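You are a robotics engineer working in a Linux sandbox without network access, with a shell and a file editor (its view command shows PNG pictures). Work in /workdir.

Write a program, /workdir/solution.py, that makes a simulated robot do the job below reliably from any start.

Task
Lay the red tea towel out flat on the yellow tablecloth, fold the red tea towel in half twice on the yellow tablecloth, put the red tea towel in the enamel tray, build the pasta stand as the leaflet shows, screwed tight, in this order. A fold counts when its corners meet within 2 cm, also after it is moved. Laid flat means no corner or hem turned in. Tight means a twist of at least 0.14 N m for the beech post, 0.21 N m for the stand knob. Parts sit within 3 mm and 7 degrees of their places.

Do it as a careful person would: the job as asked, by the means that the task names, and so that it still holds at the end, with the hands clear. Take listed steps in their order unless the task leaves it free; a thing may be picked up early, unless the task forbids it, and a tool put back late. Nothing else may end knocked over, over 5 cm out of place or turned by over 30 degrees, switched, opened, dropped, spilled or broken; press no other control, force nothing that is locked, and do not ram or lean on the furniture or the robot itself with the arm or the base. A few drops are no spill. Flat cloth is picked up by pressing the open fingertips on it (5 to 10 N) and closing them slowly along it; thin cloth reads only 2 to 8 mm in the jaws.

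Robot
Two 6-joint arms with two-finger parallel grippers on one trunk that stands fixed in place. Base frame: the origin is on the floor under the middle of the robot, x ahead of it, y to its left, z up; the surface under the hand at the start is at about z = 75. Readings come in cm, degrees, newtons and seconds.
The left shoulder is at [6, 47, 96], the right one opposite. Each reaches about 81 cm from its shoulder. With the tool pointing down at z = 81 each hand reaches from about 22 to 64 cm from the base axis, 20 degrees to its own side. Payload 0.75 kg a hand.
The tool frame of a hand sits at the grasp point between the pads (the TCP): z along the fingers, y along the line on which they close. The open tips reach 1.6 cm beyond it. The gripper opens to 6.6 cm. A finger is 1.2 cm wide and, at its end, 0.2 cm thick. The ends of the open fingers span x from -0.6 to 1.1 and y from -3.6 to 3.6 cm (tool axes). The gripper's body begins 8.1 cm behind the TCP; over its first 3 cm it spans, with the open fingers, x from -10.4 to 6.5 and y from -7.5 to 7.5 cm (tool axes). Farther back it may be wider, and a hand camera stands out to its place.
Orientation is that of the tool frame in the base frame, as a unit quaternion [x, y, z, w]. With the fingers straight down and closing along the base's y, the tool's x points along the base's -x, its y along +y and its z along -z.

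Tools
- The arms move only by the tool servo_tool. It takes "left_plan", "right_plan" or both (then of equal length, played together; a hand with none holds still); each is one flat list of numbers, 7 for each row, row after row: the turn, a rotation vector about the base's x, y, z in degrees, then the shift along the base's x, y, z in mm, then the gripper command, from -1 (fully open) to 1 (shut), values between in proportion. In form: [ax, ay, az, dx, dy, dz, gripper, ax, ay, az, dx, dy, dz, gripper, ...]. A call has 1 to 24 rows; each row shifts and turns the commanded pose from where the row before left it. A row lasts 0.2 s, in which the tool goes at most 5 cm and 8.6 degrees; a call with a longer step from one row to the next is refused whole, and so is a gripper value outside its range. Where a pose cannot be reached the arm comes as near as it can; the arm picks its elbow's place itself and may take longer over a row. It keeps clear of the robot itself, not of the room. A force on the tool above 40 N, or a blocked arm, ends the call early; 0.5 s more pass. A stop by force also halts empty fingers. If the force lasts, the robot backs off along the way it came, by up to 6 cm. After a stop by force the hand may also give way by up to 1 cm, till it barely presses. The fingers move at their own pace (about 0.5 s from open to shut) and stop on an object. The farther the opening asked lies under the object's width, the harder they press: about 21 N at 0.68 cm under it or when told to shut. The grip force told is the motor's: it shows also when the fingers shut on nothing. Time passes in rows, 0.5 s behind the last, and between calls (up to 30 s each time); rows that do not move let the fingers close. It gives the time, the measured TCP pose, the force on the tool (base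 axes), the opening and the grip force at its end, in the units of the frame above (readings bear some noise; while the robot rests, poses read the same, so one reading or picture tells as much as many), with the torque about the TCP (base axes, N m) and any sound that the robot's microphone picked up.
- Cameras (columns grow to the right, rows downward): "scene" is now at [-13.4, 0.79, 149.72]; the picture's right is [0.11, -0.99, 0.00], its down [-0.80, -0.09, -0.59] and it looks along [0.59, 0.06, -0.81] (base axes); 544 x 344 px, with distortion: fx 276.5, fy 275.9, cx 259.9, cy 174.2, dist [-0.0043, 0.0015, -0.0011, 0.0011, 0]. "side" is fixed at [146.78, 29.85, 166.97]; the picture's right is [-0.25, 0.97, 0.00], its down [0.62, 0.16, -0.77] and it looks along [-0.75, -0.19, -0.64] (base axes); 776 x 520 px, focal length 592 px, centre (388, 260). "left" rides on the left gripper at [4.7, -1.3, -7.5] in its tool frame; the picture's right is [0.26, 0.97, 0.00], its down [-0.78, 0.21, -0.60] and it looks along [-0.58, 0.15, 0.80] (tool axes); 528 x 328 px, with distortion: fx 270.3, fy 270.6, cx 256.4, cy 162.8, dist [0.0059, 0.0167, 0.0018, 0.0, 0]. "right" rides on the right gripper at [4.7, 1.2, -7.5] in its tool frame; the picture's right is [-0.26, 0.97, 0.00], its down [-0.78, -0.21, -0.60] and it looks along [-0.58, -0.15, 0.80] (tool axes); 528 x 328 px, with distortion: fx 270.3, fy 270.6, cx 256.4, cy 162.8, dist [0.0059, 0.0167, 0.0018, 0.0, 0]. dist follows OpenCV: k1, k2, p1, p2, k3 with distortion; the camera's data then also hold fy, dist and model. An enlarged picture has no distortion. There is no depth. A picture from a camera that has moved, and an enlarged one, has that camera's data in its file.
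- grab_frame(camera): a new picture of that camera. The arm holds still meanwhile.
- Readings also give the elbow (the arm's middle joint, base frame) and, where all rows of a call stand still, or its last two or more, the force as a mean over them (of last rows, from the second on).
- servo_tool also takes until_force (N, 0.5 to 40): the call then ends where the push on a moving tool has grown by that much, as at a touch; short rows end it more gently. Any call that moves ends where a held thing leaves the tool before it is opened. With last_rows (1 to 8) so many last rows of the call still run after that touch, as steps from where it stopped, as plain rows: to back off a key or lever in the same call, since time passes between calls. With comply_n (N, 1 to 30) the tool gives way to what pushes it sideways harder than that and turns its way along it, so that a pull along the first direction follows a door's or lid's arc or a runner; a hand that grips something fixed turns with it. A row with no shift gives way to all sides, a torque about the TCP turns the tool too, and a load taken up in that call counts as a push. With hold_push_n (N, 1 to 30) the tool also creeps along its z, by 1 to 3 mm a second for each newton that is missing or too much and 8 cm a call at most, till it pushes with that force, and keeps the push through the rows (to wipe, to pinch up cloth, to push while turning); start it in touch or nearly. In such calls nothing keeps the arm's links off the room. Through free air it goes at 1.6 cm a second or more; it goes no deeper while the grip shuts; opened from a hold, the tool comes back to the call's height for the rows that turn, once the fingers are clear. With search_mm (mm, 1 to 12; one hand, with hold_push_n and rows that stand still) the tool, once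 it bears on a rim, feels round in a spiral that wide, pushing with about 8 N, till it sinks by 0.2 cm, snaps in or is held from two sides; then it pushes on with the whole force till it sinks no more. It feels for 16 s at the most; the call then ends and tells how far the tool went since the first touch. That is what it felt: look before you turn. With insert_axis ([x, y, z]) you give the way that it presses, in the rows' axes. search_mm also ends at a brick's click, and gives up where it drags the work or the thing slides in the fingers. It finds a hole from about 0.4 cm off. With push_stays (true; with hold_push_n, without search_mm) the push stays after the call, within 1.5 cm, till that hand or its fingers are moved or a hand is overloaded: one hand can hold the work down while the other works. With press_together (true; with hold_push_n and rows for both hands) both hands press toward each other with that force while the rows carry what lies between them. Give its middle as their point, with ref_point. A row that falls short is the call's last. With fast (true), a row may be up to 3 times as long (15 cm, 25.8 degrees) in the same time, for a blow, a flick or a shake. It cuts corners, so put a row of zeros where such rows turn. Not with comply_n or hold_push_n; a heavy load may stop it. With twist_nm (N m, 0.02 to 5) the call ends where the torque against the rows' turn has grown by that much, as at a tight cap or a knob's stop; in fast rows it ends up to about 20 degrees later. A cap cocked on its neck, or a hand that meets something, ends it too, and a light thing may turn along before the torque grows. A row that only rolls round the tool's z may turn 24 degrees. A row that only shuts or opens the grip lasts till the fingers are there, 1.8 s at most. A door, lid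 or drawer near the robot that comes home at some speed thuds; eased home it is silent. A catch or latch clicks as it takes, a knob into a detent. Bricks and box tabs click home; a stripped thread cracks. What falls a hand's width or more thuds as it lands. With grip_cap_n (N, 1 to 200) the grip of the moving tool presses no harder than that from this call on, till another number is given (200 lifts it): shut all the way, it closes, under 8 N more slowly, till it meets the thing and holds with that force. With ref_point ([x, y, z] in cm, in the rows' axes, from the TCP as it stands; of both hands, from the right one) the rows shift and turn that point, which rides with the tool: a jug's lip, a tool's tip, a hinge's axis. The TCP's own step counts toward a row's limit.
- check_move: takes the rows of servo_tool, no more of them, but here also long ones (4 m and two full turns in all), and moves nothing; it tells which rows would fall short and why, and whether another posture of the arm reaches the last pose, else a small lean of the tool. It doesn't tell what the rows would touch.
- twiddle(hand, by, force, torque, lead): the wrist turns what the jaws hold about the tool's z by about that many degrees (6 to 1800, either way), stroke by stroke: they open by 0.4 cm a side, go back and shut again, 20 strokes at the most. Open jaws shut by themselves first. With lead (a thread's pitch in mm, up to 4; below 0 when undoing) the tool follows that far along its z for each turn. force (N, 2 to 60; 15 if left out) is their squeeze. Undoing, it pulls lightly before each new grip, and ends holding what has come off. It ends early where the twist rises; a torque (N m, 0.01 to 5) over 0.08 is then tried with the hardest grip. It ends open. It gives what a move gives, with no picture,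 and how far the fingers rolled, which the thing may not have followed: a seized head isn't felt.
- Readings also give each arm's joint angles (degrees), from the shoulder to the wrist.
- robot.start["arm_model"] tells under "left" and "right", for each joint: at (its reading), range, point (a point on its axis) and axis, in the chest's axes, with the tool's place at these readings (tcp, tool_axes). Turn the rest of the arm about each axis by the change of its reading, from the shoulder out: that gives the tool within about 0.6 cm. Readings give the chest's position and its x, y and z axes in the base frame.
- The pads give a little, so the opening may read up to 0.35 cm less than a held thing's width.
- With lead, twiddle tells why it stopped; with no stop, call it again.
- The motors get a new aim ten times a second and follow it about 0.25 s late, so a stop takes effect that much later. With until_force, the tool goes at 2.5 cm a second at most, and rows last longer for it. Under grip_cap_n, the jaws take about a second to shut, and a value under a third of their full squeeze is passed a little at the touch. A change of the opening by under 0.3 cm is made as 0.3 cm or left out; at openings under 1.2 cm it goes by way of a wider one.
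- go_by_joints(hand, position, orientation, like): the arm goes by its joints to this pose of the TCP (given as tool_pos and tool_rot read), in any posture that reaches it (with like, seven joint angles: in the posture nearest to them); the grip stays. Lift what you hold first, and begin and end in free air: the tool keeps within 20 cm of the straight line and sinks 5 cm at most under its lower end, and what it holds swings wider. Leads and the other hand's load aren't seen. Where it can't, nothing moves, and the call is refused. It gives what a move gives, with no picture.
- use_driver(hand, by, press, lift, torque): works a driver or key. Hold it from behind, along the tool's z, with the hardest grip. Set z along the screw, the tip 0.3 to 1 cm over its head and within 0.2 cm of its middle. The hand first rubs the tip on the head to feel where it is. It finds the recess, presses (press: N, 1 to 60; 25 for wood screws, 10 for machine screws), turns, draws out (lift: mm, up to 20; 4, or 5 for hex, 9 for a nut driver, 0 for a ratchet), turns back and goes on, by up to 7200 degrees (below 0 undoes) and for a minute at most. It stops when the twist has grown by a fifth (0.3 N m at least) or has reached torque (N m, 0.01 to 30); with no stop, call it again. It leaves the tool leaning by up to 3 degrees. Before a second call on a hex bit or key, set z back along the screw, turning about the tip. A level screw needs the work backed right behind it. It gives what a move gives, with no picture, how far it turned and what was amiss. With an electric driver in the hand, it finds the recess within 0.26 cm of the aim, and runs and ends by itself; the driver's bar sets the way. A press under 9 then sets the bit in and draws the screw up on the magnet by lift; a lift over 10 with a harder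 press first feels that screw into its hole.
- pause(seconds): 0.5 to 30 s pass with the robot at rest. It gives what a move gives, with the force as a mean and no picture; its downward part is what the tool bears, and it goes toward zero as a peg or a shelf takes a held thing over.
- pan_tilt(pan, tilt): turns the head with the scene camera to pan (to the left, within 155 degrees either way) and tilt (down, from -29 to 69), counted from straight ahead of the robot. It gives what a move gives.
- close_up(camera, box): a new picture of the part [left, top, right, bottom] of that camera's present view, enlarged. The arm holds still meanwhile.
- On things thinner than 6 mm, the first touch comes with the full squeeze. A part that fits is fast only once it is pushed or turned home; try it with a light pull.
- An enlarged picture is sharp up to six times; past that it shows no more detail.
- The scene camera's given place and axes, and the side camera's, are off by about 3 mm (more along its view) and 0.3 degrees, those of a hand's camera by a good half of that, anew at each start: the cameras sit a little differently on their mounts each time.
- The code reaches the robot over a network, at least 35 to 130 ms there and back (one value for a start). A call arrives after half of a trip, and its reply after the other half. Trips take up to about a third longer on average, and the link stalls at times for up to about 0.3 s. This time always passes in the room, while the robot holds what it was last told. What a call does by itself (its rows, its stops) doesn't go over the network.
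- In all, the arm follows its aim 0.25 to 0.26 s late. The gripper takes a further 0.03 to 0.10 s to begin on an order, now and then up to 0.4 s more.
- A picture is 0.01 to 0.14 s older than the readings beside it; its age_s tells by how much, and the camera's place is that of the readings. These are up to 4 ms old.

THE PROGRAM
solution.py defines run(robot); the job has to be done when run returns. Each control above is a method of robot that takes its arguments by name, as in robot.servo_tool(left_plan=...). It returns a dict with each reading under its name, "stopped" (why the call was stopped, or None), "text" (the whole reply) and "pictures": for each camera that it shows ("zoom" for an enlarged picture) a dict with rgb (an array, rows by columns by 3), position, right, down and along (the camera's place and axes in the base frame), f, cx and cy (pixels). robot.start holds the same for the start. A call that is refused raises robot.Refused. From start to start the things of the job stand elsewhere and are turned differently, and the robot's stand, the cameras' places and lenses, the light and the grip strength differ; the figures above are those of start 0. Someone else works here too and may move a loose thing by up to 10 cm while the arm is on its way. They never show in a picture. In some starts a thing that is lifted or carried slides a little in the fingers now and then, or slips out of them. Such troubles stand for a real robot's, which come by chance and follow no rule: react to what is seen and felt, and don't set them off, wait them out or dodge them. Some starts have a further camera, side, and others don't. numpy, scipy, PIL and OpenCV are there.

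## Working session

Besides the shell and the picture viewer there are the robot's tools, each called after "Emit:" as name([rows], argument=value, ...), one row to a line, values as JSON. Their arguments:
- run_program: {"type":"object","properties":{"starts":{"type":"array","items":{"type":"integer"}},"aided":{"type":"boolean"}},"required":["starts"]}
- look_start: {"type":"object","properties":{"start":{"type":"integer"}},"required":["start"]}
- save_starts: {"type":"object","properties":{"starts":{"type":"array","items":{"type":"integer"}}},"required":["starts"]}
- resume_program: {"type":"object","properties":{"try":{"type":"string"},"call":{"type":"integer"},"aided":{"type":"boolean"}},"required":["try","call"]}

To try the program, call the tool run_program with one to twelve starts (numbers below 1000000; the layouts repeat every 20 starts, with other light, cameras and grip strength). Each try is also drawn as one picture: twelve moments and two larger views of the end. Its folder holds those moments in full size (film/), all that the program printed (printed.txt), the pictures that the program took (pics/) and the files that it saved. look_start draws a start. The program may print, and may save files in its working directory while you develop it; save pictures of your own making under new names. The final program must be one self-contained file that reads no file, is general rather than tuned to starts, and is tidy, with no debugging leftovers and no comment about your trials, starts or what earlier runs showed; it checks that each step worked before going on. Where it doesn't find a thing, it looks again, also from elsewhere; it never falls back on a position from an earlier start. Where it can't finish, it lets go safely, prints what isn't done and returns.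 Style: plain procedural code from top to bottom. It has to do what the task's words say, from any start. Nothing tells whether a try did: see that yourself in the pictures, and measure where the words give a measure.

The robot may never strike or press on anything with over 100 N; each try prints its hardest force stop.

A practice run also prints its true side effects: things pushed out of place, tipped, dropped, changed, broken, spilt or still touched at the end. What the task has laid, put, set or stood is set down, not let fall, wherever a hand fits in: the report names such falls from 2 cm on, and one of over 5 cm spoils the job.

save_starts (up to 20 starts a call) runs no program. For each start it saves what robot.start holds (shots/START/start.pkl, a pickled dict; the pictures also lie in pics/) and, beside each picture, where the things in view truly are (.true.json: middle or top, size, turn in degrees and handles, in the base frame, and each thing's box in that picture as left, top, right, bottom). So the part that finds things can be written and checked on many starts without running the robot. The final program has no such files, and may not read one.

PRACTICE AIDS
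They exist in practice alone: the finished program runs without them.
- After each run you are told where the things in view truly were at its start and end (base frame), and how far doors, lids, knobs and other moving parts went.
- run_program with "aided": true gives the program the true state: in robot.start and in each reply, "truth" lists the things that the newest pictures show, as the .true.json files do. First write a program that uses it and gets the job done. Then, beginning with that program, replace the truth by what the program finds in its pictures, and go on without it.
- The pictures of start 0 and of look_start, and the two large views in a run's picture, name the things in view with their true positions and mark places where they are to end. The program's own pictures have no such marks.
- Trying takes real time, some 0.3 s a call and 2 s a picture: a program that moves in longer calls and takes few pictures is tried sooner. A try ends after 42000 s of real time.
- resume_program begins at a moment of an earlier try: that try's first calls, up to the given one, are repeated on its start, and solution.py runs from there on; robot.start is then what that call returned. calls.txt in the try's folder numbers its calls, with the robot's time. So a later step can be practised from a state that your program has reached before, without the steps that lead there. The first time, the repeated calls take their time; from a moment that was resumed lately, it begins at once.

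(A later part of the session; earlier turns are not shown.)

```bash
cd /workdir; sed -n 420,830p src/towel.py
```

```text
    """Shakes the towel out by its near edge; if that is not free, or four such shakes have not helped, by two corners."""
    towel = see_towel()
    if not (lies_along(towel) and is_flat(towel)):
        S["shakes"] = (S.get("shakes", 0) + 1) % 5 * lies_along(towel)
        if S["shakes"]:
            take_edge(bring_near(), 4.2 if S["shakes"] == 3 else 2.2)
        else:
            take_corners(towel)
        fling_out()
        towel = see_towel()
        if not lies_along(towel) and (towel["corners"][2] - towel["corners"][1])[1] > TOWEL[1] - 3:  # a corner that lies folded far in falls out over the edge
            push_out(TOWEL[0])
            draw_up(TOWEL[0] - 9)
            draw_up(TOWEL[0])
            towel = see_towel()
        for k in np.flatnonzero((abs(towel["cut"] - 1.4) < 0.6) & lies_along(towel)):
            pat(towel["corners"][k], unit(inside_corner(towel["corners"], k) - towel["corners"][k]))
            towel = see_towel()
        need(lies_along(towel) and is_flat(towel), "the towel does not lie flat")
    S["shakes"], S["stripes"] = 0, {fold: stripes_along(towel, fold) for fold in (1, 2)}
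    checkpoint('flat')


def slide(corners, goal, turn):
    """Strokes the towel till its far right corner is at goal; the fingers press where that also turns it by about that much."""
    middle, best = corners.mean(0), (np.inf, None)
    inner = np.array([inside_corner(corners, k) for k in range(4)])
    for start in np.linspace(np.linspace(inner[0], inner[1], 17), np.linspace(inner[3], inner[2], 17), 25).reshape(-1, 3):
        end, arm = goal + rot(turn * UP) @ (start - corners[1]), start - middle
        off = np.radians(wrap(bearing(end - start) - bearing(arm)))
        turned = off - 2 * np.arctan(np.tan(off / 2) * np.exp(-norm(end - start) * norm(arm) / (norm(arm) ** 2 + (0.29 * apart(*corners[::2])) ** 2)))
        ahead = ((corners - start) @ unit(end - start)).max()
        cost = abs(np.degrees(turned) - turn) + 0.7 * max(ahead - 12, 0) + 0.05 * ahead + max(apart(start, shoulder("left")) - 55, 0)
        if end[0] > S["edge"] + 2.2 and cost < best[0]:
            best = cost, [start, end]
    log("slide", turn, best[0], *np.ravel(best[1] or [])[[0, 1, 3, 4]])
    need(best[1], "the towel cannot be slid into place")
    stroke(best[1], np.clip(turn, -35, 35))


def push_out(length):
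    """Slides the towel out over the table's edge, a little askew, till the right hand reaches its far edge; returns what is seen of it then."""
    for k in range(8):
        towel = see_towel()
        corners = towel["corners"]
        yaw = bearing(corners[2] - corners[1]) - 90
        centre = shoulder("right") + 2.3 * heading(yaw) + 11 * heading(yaw + 90)
        goal = on_table(0, 0.9)
        goal[0] = min(centre[0] + np.sqrt(max((REACH - 2.3) ** 2 - (goal[1] - centre[1]) ** 2, 0)), S["edge"] + 0.7 * length)
        lying = (goal[0] - S["edge"] + (corners[2, 0] - corners[1, 0]) / 2) / heading(yaw)[0]
        log('out', yaw, goal, lying / length, apart(corners[1], centre))
        if abs(yaw + 3) > 9 or corners[1, 0] > goal[0] + (17 if lying > (0.465 - 0.008 * k) * length else 5):
            slide(corners, on_table(np.clip(corners[1, 0] - S["edge"] - 11, 0.78 * length, length + 2), 0.9), ASKEW - yaw)
        elif corners[1, 0] > goal[0] + 5:
            slide(corners, goal - vec(0.3, 0.3, 0), np.clip(ASKEW - yaw, -4, 0))
        elif apart(corners[1], centre) > REACH - 1.3 or corners[1, 1] < S["board"] - 0.7:
            stroke(inside_corner(corners, 1) + np.outer((0, apart(goal, corners[1]) + 0.5), unit(goal - corners[1])))
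        else:
            return towel
    raise Failed("the towel is not where both hands reach it")


def sides_at(towel, back):
    """Where the towel's right and left side are, that far from its far edge."""
    corners, outline = towel["corners"], towel["outline"]
    v = unit(corners[2] - corners[1])
    across = outline[abs((outline - corners[1]) @ np.cross(UP, v) - back) < 1]
    right = (across - corners[1:3].mean(0)) @ v < 0
    need(right.any() and not right.all(), "the towel's sides are not to be seen")
    return np.array([across[right].mean(0), across[~right].mean(0)])


def take_far_edge(towel, length, layers):
    """Both hands gather the far edge at its ends and draw the near end up onto the table by it; returns the span between them."""
    corners = towel["corners"]
    v = unit(corners[2] - corners[1])
    inward = np.cross(UP, v)
    pair = corners[1] + np.outer((sides_at(towel, 3) - corners[1]) @ v + vec(INSET, -2 * INSET), v)
    pair = np.array([edge_at(towel["outline"], point, inward) - 0.1 * inward for point in pair])
    log('planned', pair[:, :2].ravel())
    gather(dict(right=(pair[0], inward), left=(pair[1], inward)), layers, False, BITE[layers], LEAD[layers], exact=True)
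    hs('shut'); peek(layers == 2)
    if layers == 1:
        unjam(HANDS)
    else:
        unjam(["left"], 0.95)
        follow(lines({hand: [(pose(hand)[0] + 0.5 * UP, pose(hand)[1])] for hand in HANDS}, 0.13))
        hs('bear'); peek(True)
    hs('pinched'); tw('pinched'); log('lean', angle(pose('right')[1][:, 2], -UP))
    S["twist"] = dict.fromkeys(HANDS, 0)
    span = min(apart(*pair), (tips("left") - tips("right")) @ v + 0.3)
    pair = level_pair(0, INSET + 1.2, span)
    both([raised(both_tips(), 0.5, 1.5), raised(both_tips(), 2, 5), raised(pair, 0.85 * length - 1.8, 0.2 * length + 5.4)], 1.2, True)
    both([raised(pair, length / 2 + 6, 0.32 * length)], 1.2)
    S['span'] = span; checkpoint('drawn%d' % layers)
    return span


def near_corners():
    """The corners of the end that trails from the hands."""
    outline = towel_in(see_table())["outline"]
    return np.array([outline[outline @ way < (outline @ way).min() + 0.15].mean(0) - 0.2 * way for way in (heading(40), heading(-45))])


def lower_half(pair):
    """How far the towel's near edge and its crease lie ahead of two places, or None."""
    m, v = table_map(see_table()), unit(pair[1] - pair[0])
    u, beside = np.cross(v, UP), np.arange(-2, apart(*pair) + 3, 0.3)
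    found = []
    for ahead, beyond in ((np.arange(4, -7, -0.1), ~m["towel"]), (np.arange(8, 25, 0.1), m["bare"])):
        grid = cells(pair[0] + beside[:, None, None] * v + ahead[:, None] * u)[..., ::-1]
        towel, beyond = (sample(mask.astype(np.float32), grid) > 0.5 for mask in (m["towel"], beyond))
        rows, steps = np.nonzero(towel[:, :-18] & towel[:, 10:-8] & ~towel[:, 11:-7] & beyond[:, 14:-4] & beyond[:, 18:])
        if len(rows) < 12:
            return None
        line = least_squares(lambda c: np.polyval(c, beside[rows]) - ahead[steps + 10], (0, 0), loss="soft_l1", f_scale=0.2).x
        found.append(np.polyval(line, (0, apart(*pair))))
    return found


def swing(pair, length, radii, tilt):
    """Carries the held edge down an arc about the middle of the towel, whose near edge is at pair."""
    u = np.cross(unit(pair[1] - pair[0]), UP)
    arc = [(length / 2 - radii * heading(a)[0], np.maximum((radii - 0.8) * heading(a)[1], 1.6)) for a in (85, 62, 40, 20, 0)]
    both([raised(pair + np.outer(along, u), 0, height) for along, height in arc], 1.2, True, tilt)


def swing_over(span, length, aside_by, tilt, spare, beyond=0.0):
    """Lays the held edge over the end that trails from it, anew with a wider or narrower swing till the crease is at half the length.

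    A folded right side looks short enough while its crease still lies flat; one more swing, wider there by beyond, rolls that up.
    """
    near = near_corners()
    hs('drawn'); tw('drawn'); errs('drawn'); log('near', near[:, :2].ravel(), 'span', span)
    v = unit(near[1] - near[0])
    pair, u = near[1] - np.outer(2 * INSET + aside_by + vec(span, 0), v), np.cross(v, UP)
    radii, drawn, excess = length / 2 - 6.4 + 0.4 * spare, both_tips(), np.zeros(2)
    for _ in range(8):
        if excess.min() < -0.6:
            both([drawn], 1.2)
        swing(pair, length, radii, tilt)
        edge, crease = lower_half(pair) or (np.zeros(2), length / 2 - spare)
        pair = pair + np.outer(edge, u)
        excess = crease + spare - edge - length / 2
        log('SWING', radii, 'edge', edge, 'excess', excess, 'along', (both_tips() - pair) @ u)
        excess = 0.85 * excess + 0.15 * excess[::-1]
        wider = np.clip(length / 2 - (both_tips() - pair) @ u + np.minimum(excess, np.maximum(0.6, excess - 0.6)), length / 2 - 7.5, length / 2 - 2)
        even = abs(excess) < (0.55, 0.5)
        radii = np.where(even, radii, wider)
        if even.all():
            break
    if beyond and excess[0] > -0.2:
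        swing(pair, length, vec(wider[0] + beyond, radii[1] - 0.1), tilt)
    hs('low'); tw('low')
    let_go(*HANDS, width=3.2)


def brush_off():
    """Takes the open hands away toward the robot, which tips over what stands up between their fingers."""
    carry({hand: [fingertips(hand, tips(hand) - back * heading(0), height, yaw_of(hand), 9) for back, height in ((0.5, 2.8), (4.5, 3.8))] for hand in HANDS}, 1.2, rest=0)


def turn_out_hem(back):
    """The edge that was held lies rolled up; it unrolls when both hands slide the folded towel out over the table's edge and back."""
    for _ in range(4):
        towel = see_towel()
        errs('released'); checkpoint('released')
        corners, sides = towel["corners"], sides_at(towel, 3.5)
        pair = sides + np.outer((2.3, -0.13 * apart(*sides)), unit(sides[1] - sides[0]))
        if apart(pair[0], shoulder("right")) < REACH + 10.8:
            break
        stroke(inside_corner(corners, 0) + np.array([ORIGIN, on_table(0.8, 1.2) - corners[0]]))
    hover({hand: fingertips(hand, point, 0.7, 90) for hand, point in zip(("right", "left"), pair)})
    bear({hand: still([0] * 5) for hand in HANDS}, 4, push_stays=True)
    errs('pressed')
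    while posture("right", *fingertips("right", on_table(back + 0.5, 3.8), 0.4, 90, 0)) is None and back > 10:
        back -= 0.5
    for x in (1.3, back):
        rub(dict(zip(("right", "left"), level_pair(x, 3.8, apart(*pair) + 0.7))), 90, 0)
        hs('slid'); tw('slid')
    rise(HANDS, TABLE + 5, rest=0)


def measured(*size, within=2.5):
    """The corners of the towel, which has to have that length and width; it is drawn up first if it hangs over the table's edge."""
    corners = see_towel()["corners"]
    if corners[::3, 0].min() < S["edge"] + 0.3 and sides_of(corners)[::2].min() < size[0] - 2:
        draw_up(size[0])
        corners = see_towel()["corners"]
    log('sides', sides_of(corners)); errs('now')
    need(abs(sides_of(corners) - np.tile(size, 2)).max() < within, "the towel does not lie evenly")
    return corners


def fold_once():
    """Lays the towel's far half over its near one."""
    length, width = TOWEL
    measured(length, width)
    swing_over(take_far_edge(push_out(length), length, 1) - 0.4, length, 0.3, -20, SPARE[1])


def fold_again():
    """Folds the doubled towel in half; the outer layer has the longer way round the crease."""
    length, width = TOWEL[1], TOWEL[0] / 2
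    measured(length, width, within=3)
    swing_over(take_far_edge(push_out(length), length, 2), length, 0.0, 9, SPARE[2], 0.65)
    brush_off()


def turn_round():
    """Drags the once folded towel round by the left end of its crease, till its right side faces the robot."""
    corners = measured(TOWEL[0] / 2, TOWEL[1], within=4.5)
    stroke([inside_corner(corners, 2), *(on_table(*at) for at in TURN)], -60)


def pat(corner, inward):
    """Wipes open and presses down a corner that a grip has left curled up."""
    yaw, top = bearing(corner - shoulder("left")), corner[2] - TABLE
    travel({"left": fingertips("left", corner + 4.5 * inward, top + 3, yaw, 0)}, TABLE + 8, opening=0, rest=0)
    for way in (((4.5, 0.7), (2.5, 0.3)), ((2.3, 1.0), (1.4, 0.3))):
        carry({"left": [fingertips("left", corner + at * inward, top + height, yaw, 0) for at, height in way]}, 1.0, 0)
        bear({"left": still([0] * 3)}, 3)
        hs('pat')
    rise(["left"], TABLE + 5, rest=0)
    errs('PATTED')


def from_above(point, yaw):
    """A picture of the left hand's camera from straight over point, looking on toward yaw."""
    R = tool(yaw, -22)
    travel({"left": (drawn_in("left", point + 30 * UP - R @ S["mount"]["left"]["eye"], R, 2), R)}, TABLE + 8, opening=OPEN, rest=3)
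    return look("left")


def see_layers(corner, inward, beside, fold):
    """Looks at a corner of the folded towel; returns the corner, how far the top layer ends short of it, and how much more than half the length lies under that."""
    half, yaw = TOWEL[fold - 1] / 2, closing_along(inward, corner, "left")
    m = table_map(from_above(corner + 2 * beside + (half - 5) * inward - 7 * heading(yaw), yaw), corner[2] + 0.3)
    outline = places(largest(cloth_at(m, corner)), corner[2])
    edge = edge_at(outline, edge_at(outline, corner + 3.5 * inward, beside) + 3 * beside, inward)
    over = apart(edge, edge_at(outline, edge, -inward)) - half
    least = max(over - 0.5, -0.6)
    short = (np.angle(stripes_at(m, edge, inward, 4.2) / S["stripes"][fold]) / (2 * np.pi) * STRIPE - least) % STRIPE + least
    return edge - 3 * beside, short, over


def jog(edge, way, short):
    """One finger pins what shows beyond the top layer at that point of the edge, and the other draws the top layer up to it."""
    inset, wide, slope = max(0.42, short - 1.6), 5.0, 5
    by = min(short - inset + 0.7, 2.3)
    R = rot(slope * np.cross(way, UP)) @ tool(closing_along(way, edge, "left"))
    p = edge + (inset + wide / 2 + 0.15) * way - R @ FINGERTIP
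    travel({"left": (p - 1.5 * way + 4.5 * UP, R)}, TABLE + 8, opening=wide)
    p = p + edge_off("left", edge, way) * way
    for height in (2.5, 0.6):
        reach({"left": (p + height * UP, R)}, 0.3, 1.5)
    hs('down')
    press({"left": slope * np.sign(R[:, 1] @ way)}, 6)
    hs('pressed'); peek(True)
    S["grip"]["left"] = wide - by
    bear({"left": sum((row((ORIGIN, LEVEL), (-by / 8 * way, LEVEL), wide - by * k / 4) for k in range(1, 5)), [])}, 6)
    peek(True)
    shift("left", 2.5 * UP + 0.6 * way, rest=0)


def even_up(k, crease, fold, floor=0.0):
    """Makes the layers meet at the towel's corner k, which lies across that fold from the corner crease; tells whether they do."""
    corners = see_towel()["corners"] + floor * UP
    beside = unit(corners[crease - 2] - corners[k])
    inward = np.cross(beside, UP) * np.sign(np.cross(beside, UP) @ (corners[crease] - corners[k]))
    corner, short, over = see_layers(corners[k], inward, beside, fold)
    for _ in range(2):
        if short > 1.15 - 0.25 * fold and not floor:
            jog(corner + 4 * beside, unit(inward - 0.4 * (fold - 1) * beside), short)
            errs('JOGGED')
        pat(corner + 0.4 * inward + 0.4 * fold * UP, unit(inward + beside))
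        corner, short, over = see_layers(corner, inward, beside, fold)
        if short < 0.9 + 2 * floor:
            break
    return short < 1.3 + 2 * floor + S["leeway"] and over < 0.7 + S["leeway"] / 2


def see_packet():
    """The corners of the twice folded towel."""
    towel = see_towel()
    size = np.sort(cv2.minAreaRect(towel["outline"][:, :2].astype(np.float32))[1])
    log('packet', size); errs('now')
    need(abs(size - np.sort(TOWEL) / 2 - 0.5).max() < 3, "the towel is not folded evenly")
    return towel["corners"]


def slide_to_side():
    """Slides the folded towel to the table's left side till its four corners stand out over it; returns where to take them, and how it is turned."""
    for _ in range(4):
        m = table_map(from_above(on_table(-2, 48.5) + 6 * UP, 20), TABLE)
        side = S.setdefault("side", step_in(m, m["tints"][1], 1, (on_table(3, 55), (S["edge"] + 18, AREA[1][1] - 1, TABLE))))
        x, y, _ = places(np.dstack(np.indices(m["towel"].shape))).transpose(2, 0, 1)
        within = (x > S["edge"] + 1) & (y < side - 1.5)
        if (m["towel"] & within).sum() * CELL ** 2 < 150:
            m = see_towel()["map"]
        outline = largest(m["towel"] & within)
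        need(len(outline) > 100, "the towel is not to be seen")
        S["towel"], (tip, yaw) = places(outline), open_corner(m, filled(outline, within))
        start, end = tip - PINNED * heading(yaw + DIAGONAL), vec(S["edge"] + 8.8, side - 1.4, TABLE)
        log('overhang', side, 'tip', tip, 'yaw', yaw, end - start); tw('seen')
        if start[1] > end[1] - 2.5:
            return vec(tip[0] + 0.8, side + 0.7, TABLE - 0.1), yaw
        stroke(np.linspace(start, end, 3), np.clip(68 - yaw, -apart(start, end), apart(start, end)), 1.5)
    raise Failed("the towel's corners do not stand out over the table's side")


def take_stack(point):
    """The left hand takes the four corners by their faces, one finger under them, and lifts the towel till it hangs from them."""
    for yaw in range(20, 70, 2):
        R = rot(-75 * heading(yaw)) @ tool(yaw)
        if posture("left", point + vec(0, 1.2, -1.2) - R @ FINGERTIP, R) is not None:
            break
    rolled, before = R @ rot(-14 * UP), vec(-6, 1.5, 0)
    travel({"left": (point + before - rolled @ FINGERTIP, rolled)}, TABLE + 16, opening=OPEN)
    log('yaw', yaw); hs('before'); peek(True); tw('before')
    reach({"left": (point - rolled @ FINGERTIP, rolled)}, 0.3, 1.2)
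    hs('round'); peek(True); tw('round')
    grip("left", 0, grip_cap_n=SQUEEZE)
    if grip("left", 0) < 0.15:
        let_go("left", width=OPEN)
        shift("left", before)
        raise Failed("the hand did not get hold of the towel's corners")
    hs('clamped'); peek(True); errs('CLAMPED')
    path = [(point + vec(0, -back, up), rot(dip * heading(10)) @ R) for back, up, dip in ((0, 3, 10), (2, 9, 48), (7, 25, 48))]
    need(carry({"left": [(p - R @ FINGERTIP, R) for p, R in path]}, 1.5), "the towel slipped from the hand")
    hs('hangs'); errs('HANGS'); tw('hangs')


def lay_in_tray():
    """Lifts the folded towel by its corners and lays it down trailing along the tray's diagonal."""
    tray = see_tray()
    point, turned = slide_to_side()
    take_stack(point)
    middle, yaw = tray_in(see_table()) or tray
    log('tray', middle, yaw)
    held, R, back = tips("left"), pose("left")[1], -heading(yaw + DIAGONAL)
    start, end = at_height(middle + 13.5 * back, held[2]), middle - 7.2 * back + (0.8 + angle(R[:, 2], -UP) / 20) * UP
    R = rot(min(yaw - turned - 2, 42) * UP) @ R
    for way in ([start], [at_height(start, TABLE + 21.5), (start + end) / 2 - 1.5 * UP], [end]):
        need(carry({"left": [(p - R @ FINGERTIP, R) for p in way]}, 1.2, rest=3), "the towel slipped from the hand")
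        hs('carried'); errs('CARRIED'); tw('carried')
    let_go("left", width=2.4)
    shift("left", -5 * R[:, 2], step=1.0)
    sz('in', middle, 13); errs('IN'); tw('in')


def in_tray():
    middle, yaw = see_tray()
    outline = places(largest(table_map(see_table(), TABLE + 1)["checks"]))
    log('in tray', abs((outline - middle) @ rot(yaw * UP)).max(0))
    return len(outline) and (abs((outline - middle) @ rot(yaw * UP))[:, :2] < vec(*TRAY) / 2 + 1.8).all()


def fold_and_stow():
    """Slides the tray aside to make room for the towel's steps, and back after them."""
    S["leeway"] = S.get("leeway", -0.1) + 0.1
    attempt(move_tray, (on_table(31.5, TOWEL[1] + 10.5 + TRAY[0] / 2), 90))
    attempt(lay_flat, tries=10)
    attempt(fold_once)
    attempt(turn_out_hem, 14.5)
    checkpoint('fold1')
    attempt(turn_round)
    checkpoint('turned')
    need(attempt(even_up, 3, 0, 1) and attempt(even_up, 2, 1, 1), "the corners do not meet after the first fold")
    checkpoint('even1')
    attempt(fold_again)
    attempt(turn_out_hem, 16.5)
    checkpoint('fold2')
    see_packet()
    need(attempt(even_up, 3, 2, 2), "the corners do not meet after the second fold")
    checkpoint('even2')
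    attempt(lay_in_tray)
    checkpoint('in')
    need(in_tray(), "the towel is not in the tray")
    attempt(move_tray, S["home"])
    need(attempt(even_up, 2, 1, 2, 0.4) and in_tray(), "the corners do not meet in the tray")


def make_room():
    """Finds the free part of the tablecloth; if the right hand could not work there, pushes the board with the stand's parts a little aside."""
    see_towel()
    S["edge"], S["board"] = free_area(table_map(see_table(), TABLE))
    log('edge', S["edge"], S["board"])
    first, goal = S["board"], max(S["board"] - 3.9, shoulder("right")[1] + 59)
    for _ in range(3 * (first > goal + 1.5)):
        if S["board"] > goal + 0.7:
            stroke([on_table(22, 2.2), on_table(22, goal - S["board"] + 0.4)])
            let_down()
            S["board"] = free_area(table_map(see_table(), TABLE))[1]
            log('board', S["board"])
    if S["board"] != first:
        survey()


def tidy_towel():
    attempt(make_room)
    try:
        attempt(fold_and_stow, tries=6)
    finally:
        if "home" in S:
            attempt(move_tray, S["home"])
    checkpoint('towel'); errs('END')
```

```bash
cd /workdir; cat src/main.py; cat src/t6.py; cat src/x.py; cat tmp/g2.py
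```

```text
# ---------------------------------------------------------------- the job

def get_ready():
    """Finds the stand's parts, and learns from looking at them where each arm truly is."""
    mount_cameras(S["robot"].start)
    survey()
    for hand in HANDS:
        calibrate(hand, VIEWS[hand])
        log(hand, S['errors'][hand])
        park(hand)
    checkpoint('cal')


def give_up():
    """Sets down what the hands hold, and takes them clear."""
    for hand in HANDS:
        try:
            if S["grip"][hand] < S["opening"][hand] - 0.08 and tips(hand)[2] > TABLE + 2 and S["held"].get(hand, [""])[0] != "stand":
                shift(hand, (TABLE + 2 - tips(hand)[2]) * UP, until_force=12)
            let_go(hand, width=OPEN)
            park(hand, height=min(pose(hand)[0][2] + 6, TABLE + 40))
        except Failed as problem:
            print(f"The {hand} hand stays where it is: {problem}.")


def run(robot):
    setup(robot)
    steps = {get_ready: "finding the things", tidy_towel: "laying the towel flat, folding it twice and putting it in the tray", build_stand: "building the pasta stand"}
    for step, what in list(steps.items()):
        try:
            step()
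            del steps[step]
        except Failed as problem:
            log('FAILED', problem); checkpoint('failed')
            print(f"Gave up {what}, because {problem}.")
            give_up()
        if get_ready in steps:
            break
    print(f"Not done: {'; '.join(steps.values())}." if steps else "The folded towel is in the tray and the pasta stand is built.")
LIMIT = 4300
K = START % 20
_attempt = attempt
def attempt(step, *a, tries=3):
    if step is fold_and_stow:
        try: step(); log('PASS ok')
        except (Failed, TimeoutError) as e: log('PASS failed', e)
        errs('PASS'); let_down(); sz('end', vec(*truth('tea towel')['centre']), 11)
        return
    return _attempt(step, *a, tries=5 if step is lay_flat else tries)
_see_layers = see_layers
def see_layers(corner, inward, beside, fold):
    c, short, over = r = _see_layers(corner, inward, beside, fold)
    t = tc(); t = t[np.sort(np.argsort(np.linalg.norm(t - c, axis=1))[:2 * fold])]
    if fold == 1: t = t[np.argsort(t[:, 2])]
    log('OVERLAP %d short %4.1f over %4.1f' % (fold, short, over), 'in', ((t - c) @ inward).round(1), 'side', ((t - c) @ beside).round(1), 'z', (t - c)[:, 2].round(1), 'W%.1f' % max(norm(a - b) for a in t for b in t))
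    return r
_even_up = even_up
def even_up(*a):
    log('EVEN', a, _even_up(*a)); return True
OFF = vec(0.4, 0.25, 0)
def tc():
    t = truth('tea towel'); c = np.array(t['own_corners'])[[1, 2, 3, 0]] + OFF
    return c
def tw(name, seen=None, side=False):
    if side: sv(name)
    try:
        t = truth('tea towel'); c = tc()
        log(name, *[' '.join(f'{v:.1f}' for v in p) + ' |' for p in c], 'open', t['lies_open'], 'top', t['top_z'], '' if seen is None else 'seen ' + ' '.join('-' if p is None else '(%.1f %.1f)' % tuple((p[0] if isinstance(p, tuple) else p)[:2]) for p in seen))
    except Exception as e: log(name, 'no truth', seen)
def errs(name, pairs=((0, 1), (3, 2), (0, 3), (1, 2), (0, 2), (1, 3))):
    t = tc(); log('   ERR', name, *[f"{a}{b}:{np.linalg.norm(t[a] - t[b]):.1f}({(t[a] - t[b])[0]:.1f},{(t[a] - t[b])[1]:.1f})" for a, b in pairs])
def sv(name):
    if not S.get('noside'):
        try: dump(f"pic_{S['calls']+1:04d}_{name}_s", call('close_up', camera='side', box=[330, 130, 690, 371])['pictures']['zoom']['rgb'])
        except Exception as e: log(e)
def hs(name=''):
    log('   ', name, *[f"{h} {tips(h).round(1)} t{np.degrees(pose(h)[1][2, 1]):.2f} o{S['opening'][h]} F{S['force'][h].round(1)}" for h in S.get('hs', HANDS)])
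def fresh(robot):
    old = pickle.loads(zlib.decompress(base64.b64decode(STATE)))
    setup(robot); mount_cameras(robot.start)
    for k in ('errors', 'mount', 'parts'): S[k] = old[k]
    follow(lines({'left': [(shoulder('left') + vec(27, 12, 3), tool(20))], 'right': [(shoulder('right') + vec(22, 33, 3), tool(50))]}, 4.5)); point_head(8, 50)
def again(robot, calls):
    # resume at any call: calibration from the stored state, readings from robot.start
    resume(robot); note(robot.start); S['calls'] = calls
    for h in HANDS:
        S['slack'][h] = np.zeros(6); S['grip'][h] = 0 if S['opening'][h] < 1.5 else S['opening'][h]
def tp(name):
    if name == 'rod':
        h = truth('hub'); rods = [o for o in S['truth'] if 'rod' in o['name'] and o['centre'][2] > 80]
        return h and log('   rods', *[f"{bearing(vec(*o['centre']) - h['centre']):.0f}:{ROD + FACE - apart(o['centre'], h['centre']):.2f}/{o['tilt']}" for o in rods])
    for o in S['truth']:
        if name in o['name']: log('   true', o['name'], np.array(o['centre']) + OFF, {k: v for k, v in o.items() if k not in ('name', 'centre', 'size', 'box')})
def sz(name, p, r=15):
    try:
        c = prepared(call('grab_frame', camera='side')['pictures']['side']) if 'side' not in S['lens'] else S['lens']['side']
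        S['lens']['side'] = c; u = project(c, p); w = max(r * c['f'] / norm(p - c['eye']), 44)
        dump(f"pic_{S['calls']+1:04d}_{name}_s", call('close_up', camera='side', box=[int(u[0] - 1.49 * w), int(u[1] - w), int(u[0] + 1.49 * w), int(u[1] + w)])['pictures']['zoom']['rgb'])
    except Exception as e: log(e)
def text(r): log('   |', ' '.join(l for l in r['text'].split('\n') if not any(k in l for k in ('_tool_', 'elbow', 'joint', 'chest', 'head pan', 'time_s', 'right_')))[:600])
def errs(name):
    t = tc(); d = {(a, b): t[a] - t[b] for a, b in ((0, 1), (3, 2), (0, 3), (1, 2), (0, 2), (1, 3))}
    d = {k: v for k, v in d.items() if norm(v) < 12}; w = max([norm(v) for v in d.values()] + [0]); name += " W%.1f" % w; d = {k: v for k, v in d.items() if len(d) < 6 or k[0] == 0}
    if d: log('   ERR', name, *[f"{a}{b}:{norm(v):.1f}({v[0]:.1f},{v[1]:.1f},{v[2]:.1f})" for (a, b), v in d.items()])
def film(*names):
    global tw
    tw0 = tw
    def tw(name, *a):
        tw0(name, *a)
        if name in names: look('scene', box_corners((18, 42), (11, 47), (TABLE - 3, TABLE + 3)))
import os
try: START = int(os.getcwd().split('start')[-1])
except ValueError: START = 0
def peek(on):
    if on: look('left')
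def views(corner, yaw):
    # the corner stack from two sides
    for a in (-50, -110):
        R = tool(yaw + a); p = at_height(corner, TABLE + 6.5) + 0.0 * heading(yaw + a)
        travel({'left': fingertips('left', p, 5, yaw + a, 0)}, TABLE + 7, opening=OPEN); look('left'); tw('before')
_run = run
def run(robot):
    try: _run(robot)
    except Exception as e: log('CRASH', traceback.format_exc() if 'time limit' not in str(e) else e); print('CRASH', str(e)[:80])
import sys,glob,re,os,numpy as np
f=lambda s:np.array([float(x) for x in s.replace('|',' ').split()])
for run in sys.argv[1:]:
  for d in sorted(glob.glob(f'runs/{run}_*')):
    t=open(d+'/log.txt').read().split('PASS')[0]
    if 'checkpoint drawn2' not in t or 'checkpoint even1' not in t: continue
    t=t.split('checkpoint even1')[1]; a,b=t.split('checkpoint drawn2')[:2]
    seen=f(re.findall(r'\] seen (.*?) open',a)[-1]).reshape(4,3)
    pl=f(re.findall(r'planned \[([^]]*)\]',a)[-1]); eo=re.findall(r'edge off left (\S+)',a)[-1]
    L=lambda n,s:(lambda m:(f(m[0]),float(m[1]),float(m[2])))(re.findall(n+r' left \[([^]]*)\] t(\S+) o(\S+)',s)[-1])
    pr,sh,pi,dr=L('pressed',a),L('shut',a),L('pinched',a),L('drawn',b)
    pin=f(re.findall(r'\] pinched (\d.*?) open',a)[-1]).reshape(4,3); D=f(re.findall(r'\] drawn (\d.*?) open',b)[0]).reshape(4,3)
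    m=re.search(r'OVERLAP 2 short\s*(\S+) over\s*(\S+) in \[([^]]*)\] side \[([^]]*)\] z \[([^]]*)\] (W\S+)',b)
    res=''
    if m: i,s,z=f(m[3]),f(m[4]),f(m[5]); res='c1 %.1f D %.1f lat %.1f z3 %.1f'%(i[1]-i[0],i[3]-i[2],s[2]-s[3],z[3]-z[0])
    sl=(pl[2]-pl[0])/(pl[3]-pl[1]); bite=[seen[k,0]-sl*(seen[k,1]-pr[0][1])-(pr[0][0]-pr[2]/2) for k in (2,3)]
    v=lambda x:'(%4.1f %3.1f %4.1f)'%tuple(x)
    print(d.split('start')[1],'bite %.1f %.1f z2 %.1f t%.1f'%(*bite,seen[2,2]-75,sh[1]),'o %.2f %.2f %.2f'%(sh[2],pi[2],dr[2]),'drawn',v(D[2]-dr[0]),v(D[3]-dr[0]),'01 %.1f'%(D[1,0]-D[0,0]),'|',res)
```

```bash
cd /workdir; python3 tmp/g2.py 152 153 155 156 157 2>&1 | sort -k3,3n | cut -c1-150
```

```text
145 bite 2.4 4.4 z2 1.1 t0.5 o 0.33 0.22 0.22 drawn (-1.3 2.6  1.2) ( 0.0 -0.3  0.5) 01 -0.4 | c1 0.0 D 0.8 lat -2.7 z3 1.4
245 bite 2.8 4.3 z2 0.7 t0.9 o 0.26 0.24 0.24 drawn ( 0.0 1.7  3.4) ( 1.7 3.5  2.1) 01 0.4 | 
200 bite 3.1 3.5 z2 0.8 t0.6 o 0.50 0.27 0.27 drawn ( 0.4 2.5  1.6) ( 0.8 3.7  1.4) 01 1.1 | c1 1.2 D 2.3 lat 2.0 z3 0.1
206 bite 3.1 3.7 z2 0.7 t0.6 o 0.38 0.36 0.31 drawn ( 0.1 2.5  0.2) ( 0.1 4.0  0.5) 01 1.1 | c1 1.1 D 2.1 lat 2.3 z3 1.1
238 bite 3.1 4.0 z2 0.8 t0.4 o 0.47 0.22 0.22 drawn ( 0.2 0.9  1.8) ( 9.6 -3.1 -9.3) 01 0.3 | 
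210 bite 3.2 3.8 z2 1.0 t1.2 o 0.51 0.43 0.32 drawn ( 1.0 1.6  0.6) (-0.1 3.1  0.1) 01 0.2 | c1 0.1 D 4.0 lat 1.9 z3 0.2
144 bite 3.3 3.8 z2 1.0 t0.7 o 0.40 0.36 0.36 drawn (-0.8 2.8  3.5) ( 0.4 3.3  0.1) 01 0.0 | c1 0.2 D 3.2 lat 0.7 z3 2.1
201 bite 3.4 4.5 z2 0.8 t0.9 o 0.28 0.28 0.28 drawn (-0.4 2.3  3.4) ( 0.4 3.3  0.0) 01 0.0 | c1 0.1 D 1.4 lat 1.2 z3 1.4
185 bite 3.6 4.2 z2 1.2 t0.8 o 0.76 0.51 0.49 drawn ( 1.5 2.1  1.5) ( 1.0 3.7 -0.2) 01 0.3 | c1 0.3 D 1.6 lat 1.3 z3 1.9
247 bite 3.7 3.9 z2 0.6 t0.4 o 0.84 0.81 0.81 drawn ( 1.7 3.4  1.8) ( 1.6 3.9  0.2) 01 0.0 | c1 0.2 D 1.1 lat 1.0 z3 1.0
186 bite 3.9 4.5 z2 0.9 t0.8 o 0.91 0.91 0.91 drawn ( 1.2 2.7  3.0) ( 0.9 2.6  1.3) 01 0.4 | c1 0.3 D 1.1 lat -1.7 z3 1.9
211 bite 3.9 4.0 z2 0.8 t0.8 o 1.03 0.28 0.28 drawn ( 0.1 2.7  3.5) ( 1.2 4.0  0.4) 01 -0.2 | c1 -0.1 D 0.6 lat 1.1 z3 0.5
248 bite 3.9 4.6 z2 0.6 t0.6 o 1.12 1.05 1.04 drawn ( 0.8 2.1  2.3) ( 9.4 -2.9 -9.0) 01 1.0 | c1 1.3 D 3.8 lat 2.0 z3 1.7
171 bite 4.1 3.6 z2 0.7 t0.8 o 0.89 0.33 0.33 drawn ( 0.1 2.1  0.1) (-0.1 2.5  1.0) 01 0.5 | c1 0.3 D 1.3 lat 1.2 z3 0.5
189 bite 4.1 4.8 z2 0.7 t0.8 o 1.04 0.29 0.29 drawn ( 0.2 2.0  3.4) ( 1.1 3.8  0.0) 01 0.0 | c1 0.2 D 2.0 lat 1.9 z3 1.5
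202 bite 4.1 4.1 z2 0.8 t0.8 o 0.76 0.72 0.72 drawn ( 1.3 3.0  0.8) ( 1.0 4.0  0.3) 01 0.2 | c1 0.2 D 1.2 lat 1.0 z3 0.9
140 bite 4.2 4.5 z2 0.9 t0.6 o 0.67 0.62 0.61 drawn ( 2.0 3.3  0.9) ( 1.7 4.8  0.1) 01 0.2 | c1 0.3 D 1.7 lat 1.5 z3 1.9
142 bite 4.2 4.1 z2 0.8 t1.0 o 0.65 0.62 0.62 drawn ( 1.4 2.4  0.5) ( 1.0 3.4 -0.2) 01 0.1 | c1 0.2 D 1.5 lat 1.2 z3 -0.2
180 bite 4.2 4.6 z2 0.8 t0.7 o 1.05 0.32 0.32 drawn ( 0.0 2.4  3.6) ( 1.3 3.1  0.1) 01 -0.3 | c1 -0.2 D 2.0 lat 1.1 z3 2.2
181 bite 4.2 4.5 z2 0.6 t0.4 o 1.13 0.38 0.38 drawn (-0.2 2.6  3.7) ( 0.4 3.8  0.2) 01 0.0 | c1 0.1 D 1.5 lat 1.2 z3 1.6
277 bite 4.2 4.8 z2 0.8 t0.8 o 0.29 0.29 0.29 drawn ( 0.0 3.2  3.2) ( 1.2 4.4  0.3) 01 0.0 | c1 0.0 D 2.0 lat 1.4 z3 1.5
203 bite 4.3 4.8 z2 0.6 t0.7 o 1.12 0.32 0.32 drawn (-0.2 2.7  3.5) ( 1.1 4.1  0.2) 01 0.1 | c1 0.2 D 1.0 lat 1.5 z3 1.5
207 bite 4.3 2.8 z2 0.9 t0.7 o 1.04 1.08 1.08 drawn ( 0.8 1.9  2.7) ( 5.1 -7.1 -9.1) 01 2.4 | c1 2.6 D 3.8 lat -0.1 z3 0.2
272 bite 4.3 4.4 z2 0.8 t0.3 o 1.10 1.03 1.03 drawn ( 0.2 2.0  3.2) ( 4.5 -6.6 -9.2) 01 0.9 | c1 1.0 D 3.1 lat 1.2 z3 1.4
183 bite 4.4 4.7 z2 0.6 t0.6 o 0.66 0.51 0.48 drawn ( 1.9 2.7  0.7) ( 1.7 3.9  0.2) 01 0.2 | c1 0.2 D 1.6 lat 1.7 z3 1.0
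192 bite 4.4 4.9 z2 0.6 t0.8 o 0.48 0.35 0.35 drawn ( 0.2 2.9  3.7) ( 1.5 3.7  0.6) 01 0.0 | c1 0.1 D 0.3 lat 0.6 z3 1.7
193 bite 4.4 4.2 z2 0.7 t0.6 o 0.72 0.64 0.64 drawn ( 1.4 2.6  0.9) ( 1.4 3.8  0.2) 01 0.1 | c1 0.2 D 1.5 lat 1.8 z3 -0.1
218 bite 4.4 4.2 z2 0.6 t0.5 o 0.84 0.80 0.30 drawn ( 0.2 1.6  1.1) (-0.2 2.9  0.1) 01 0.2 | 
243 bite 4.4 4.4 z2 0.6 t-0.2 o 0.72 0.65 0.65 drawn ( 0.6 2.8  1.4) ( 2.3 3.8  1.1) 01 1.7 | c1 1.7 D 2.2 lat 1.7 z3 1.0
264 bite 4.4 4.4 z2 0.7 t0.3 o 0.65 0.45 0.45 drawn ( 1.0 2.2  0.8) ( 0.9 3.5  0.2) 01 0.0 | c1 0.2 D 0.9 lat 0.6 z3 1.1
262 bite 4.5 5.0 z2 0.7 t0.5 o 1.10 0.29 0.29 drawn ( 0.5 2.4  3.7) ( 1.5 4.4  0.4) 01 0.1 | c1 0.2 D 1.7 lat 2.0 z3 1.1
146 bite 4.6 4.3 z2 0.7 t1.1 o 0.75 0.29 0.29 drawn ( 0.6 2.5  0.1) (-0.5 3.1 -1.0) 01 0.4 | c1 0.6 D 2.5 lat 1.8 z3 0.3
147 bite 4.6 4.3 z2 1.1 t0.9 o 0.74 0.46 0.46 drawn ( 1.5 2.1  0.9) ( 1.3 3.7  0.2) 01 0.0 | c1 0.1 D 1.4 lat 1.5 z3 -0.3
197 bite 4.6 4.6 z2 0.8 t0.7 o 0.85 0.64 0.63 drawn ( 1.9 3.2  0.5) ( 1.3 4.1 -0.4) 01 0.1 | c1 0.1 D 2.1 lat 1.2 z3 1.7
204 bite 4.6 4.7 z2 0.6 t0.9 o 0.65 0.60 0.60 drawn ( 1.6 1.9  0.7) ( 1.4 3.2 -0.2) 01 -0.5 | c1 -0.1 D 0.9 lat 1.2 z3 1.5
240 bite 4.6 4.8 z2 0.6 t0.8 o 1.13 1.05 1.01 drawn (-0.5 2.3  3.3) ( 1.4 3.5  0.1) 01 0.2 | c1 0.5 D 2.3 lat 0.7 z3 1.9
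141 bite 4.7 5.1 z2 0.6 t0.6 o 0.60 0.49 0.47 drawn ( 2.0 3.0  0.8) ( 2.0 4.4  0.3) 01 0.0 | c1 0.1 D 1.4 lat 1.7 z3 1.0
276 bite 4.7 4.8 z2 0.6 t0.3 o 0.64 0.44 0.44 drawn ( 1.4 2.7  0.6) ( 1.0 3.8  0.1) 01 0.0 | c1 0.1 D 0.8 lat 0.8 z3 1.2
182 bite 4.8 4.9 z2 0.7 t1.0 o 0.67 0.42 0.42 drawn ( 2.1 2.5  1.1) ( 2.1 3.9  0.8) 01 0.2 | c1 0.2 D 1.0 lat 1.4 z3 0.6
188 bite 4.8 4.6 z2 0.8 t0.9 o 0.66 0.33 0.31 drawn ( 0.9 2.3  0.6) ( 0.5 2.5  1.6) 01 0.2 | c1 0.3 D 0.9 lat 1.3 z3 0.3
205 bite 4.8 5.2 z2 0.8 t0.5 o 1.10 0.26 0.26 drawn ( 1.4 2.0  3.9) ( 2.8 2.5  1.6) 01 0.3 | c1 0.2 D 0.9 lat 1.5 z3 1.2
242 bite 4.8 5.0 z2 0.6 t0.8 o 0.44 0.42 0.42 drawn ( 2.1 2.3  0.7) ( 2.1 3.4  0.5) 01 0.0 | c1 0.1 D 0.6 lat 1.3 z3 0.6
246 bite 4.8 5.0 z2 0.8 t0.7 o 0.78 0.61 0.61 drawn ( 0.7 2.8  0.5) ( 0.9 3.6 -0.2) 01 0.0 | c1 0.2 D 2.2 lat 1.6 z3 2.3
249 bite 4.8 4.7 z2 0.8 t0.4 o 0.70 0.70 0.68 drawn ( 1.8 3.4  0.3) ( 1.4 4.1 -0.3) 01 0.2 | c1 0.2 D 1.7 lat 0.7 z3 1.4
273 bite 4.8 4.4 z2 0.8 t1.2 o 0.78 0.43 0.43 drawn ( 0.5 0.2  2.1) ( 1.0 3.5  1.5) 01 2.9 | c1 2.8 D 5.2 lat 3.7 z3 0.4
275 bite 4.8 5.2 z2 0.6 t1.0 o 1.03 1.13 1.13 drawn ( 1.5 2.8  2.4) ( 9.4 -2.2 -9.1) 01 2.1 | c1 2.1 D 15.1 lat -2.6 z3 1.1
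170 bite 5.0 5.1 z2 0.8 t0.3 o 0.29 0.29 0.29 drawn ( 0.7 3.1  3.4) ( 1.0 2.8  3.0) 01 -0.2 | c1 -0.1 D 2.1 lat 1.2 z3 0.3
260 bite 5.0 5.2 z2 0.9 t0.7 o 1.12 1.03 1.03 drawn ( 0.9 1.7  2.3) ( 6.0 -2.0 -8.9) 01 0.6 | c1 0.6 D 3.6 lat 1.0 z3 2.4
261 bite 5.0 5.2 z2 0.8 t0.8 o 0.71 0.47 0.47 drawn ( 1.5 2.1  0.9) ( 1.3 3.4  0.3) 01 0.2 | c1 0.3 D 0.4 lat 1.0 z3 1.1
265 bite 5.0 4.5 z2 0.7 t0.4 o 0.42 0.40 0.39 drawn ( 0.4 2.7  1.9) (-0.1 1.7  2.1) 01 1.5 | c1 1.4 D 3.0 lat -0.8 z3 0.5
279 bite 5.0 5.4 z2 0.5 t0.8 o 1.19 0.30 0.30 drawn ( 0.7 2.6  3.5) ( 1.4 4.3  0.5) 01 0.0 | c1 0.1 D 1.7 lat 1.8 z3 1.2
251 bite 5.1 5.2 z2 0.7 t0.9 o 0.66 0.61 0.61 drawn ( 2.2 2.6  0.8) ( 1.9 3.8  0.1) 01 0.2 | c1 0.2 D 1.2 lat 1.2 z3 1.3
258 bite 5.1 5.2 z2 0.6 t0.3 o 0.68 0.46 0.46 drawn ( 2.2 2.2  0.7) ( 2.0 3.5  0.2) 01 0.3 | c1 0.4 D 1.6 lat 1.5 z3 1.4
244 bite 5.3 5.7 z2 0.8 t0.9 o 0.83 0.62 0.62 drawn ( 1.8 2.4  2.2) ( 1.6 3.8  0.9) 01 0.3 | c1 0.2 D 1.9 lat 1.0 z3 -0.2
274 bite 5.5 5.7 z2 0.5 t1.2 o 0.69 0.67 0.64 drawn ( 2.5 2.5  0.1) ( 2.6 3.7 -0.3) 01 0.4 | c1 0.2 D 1.7 lat 1.4 z3 0.3
```

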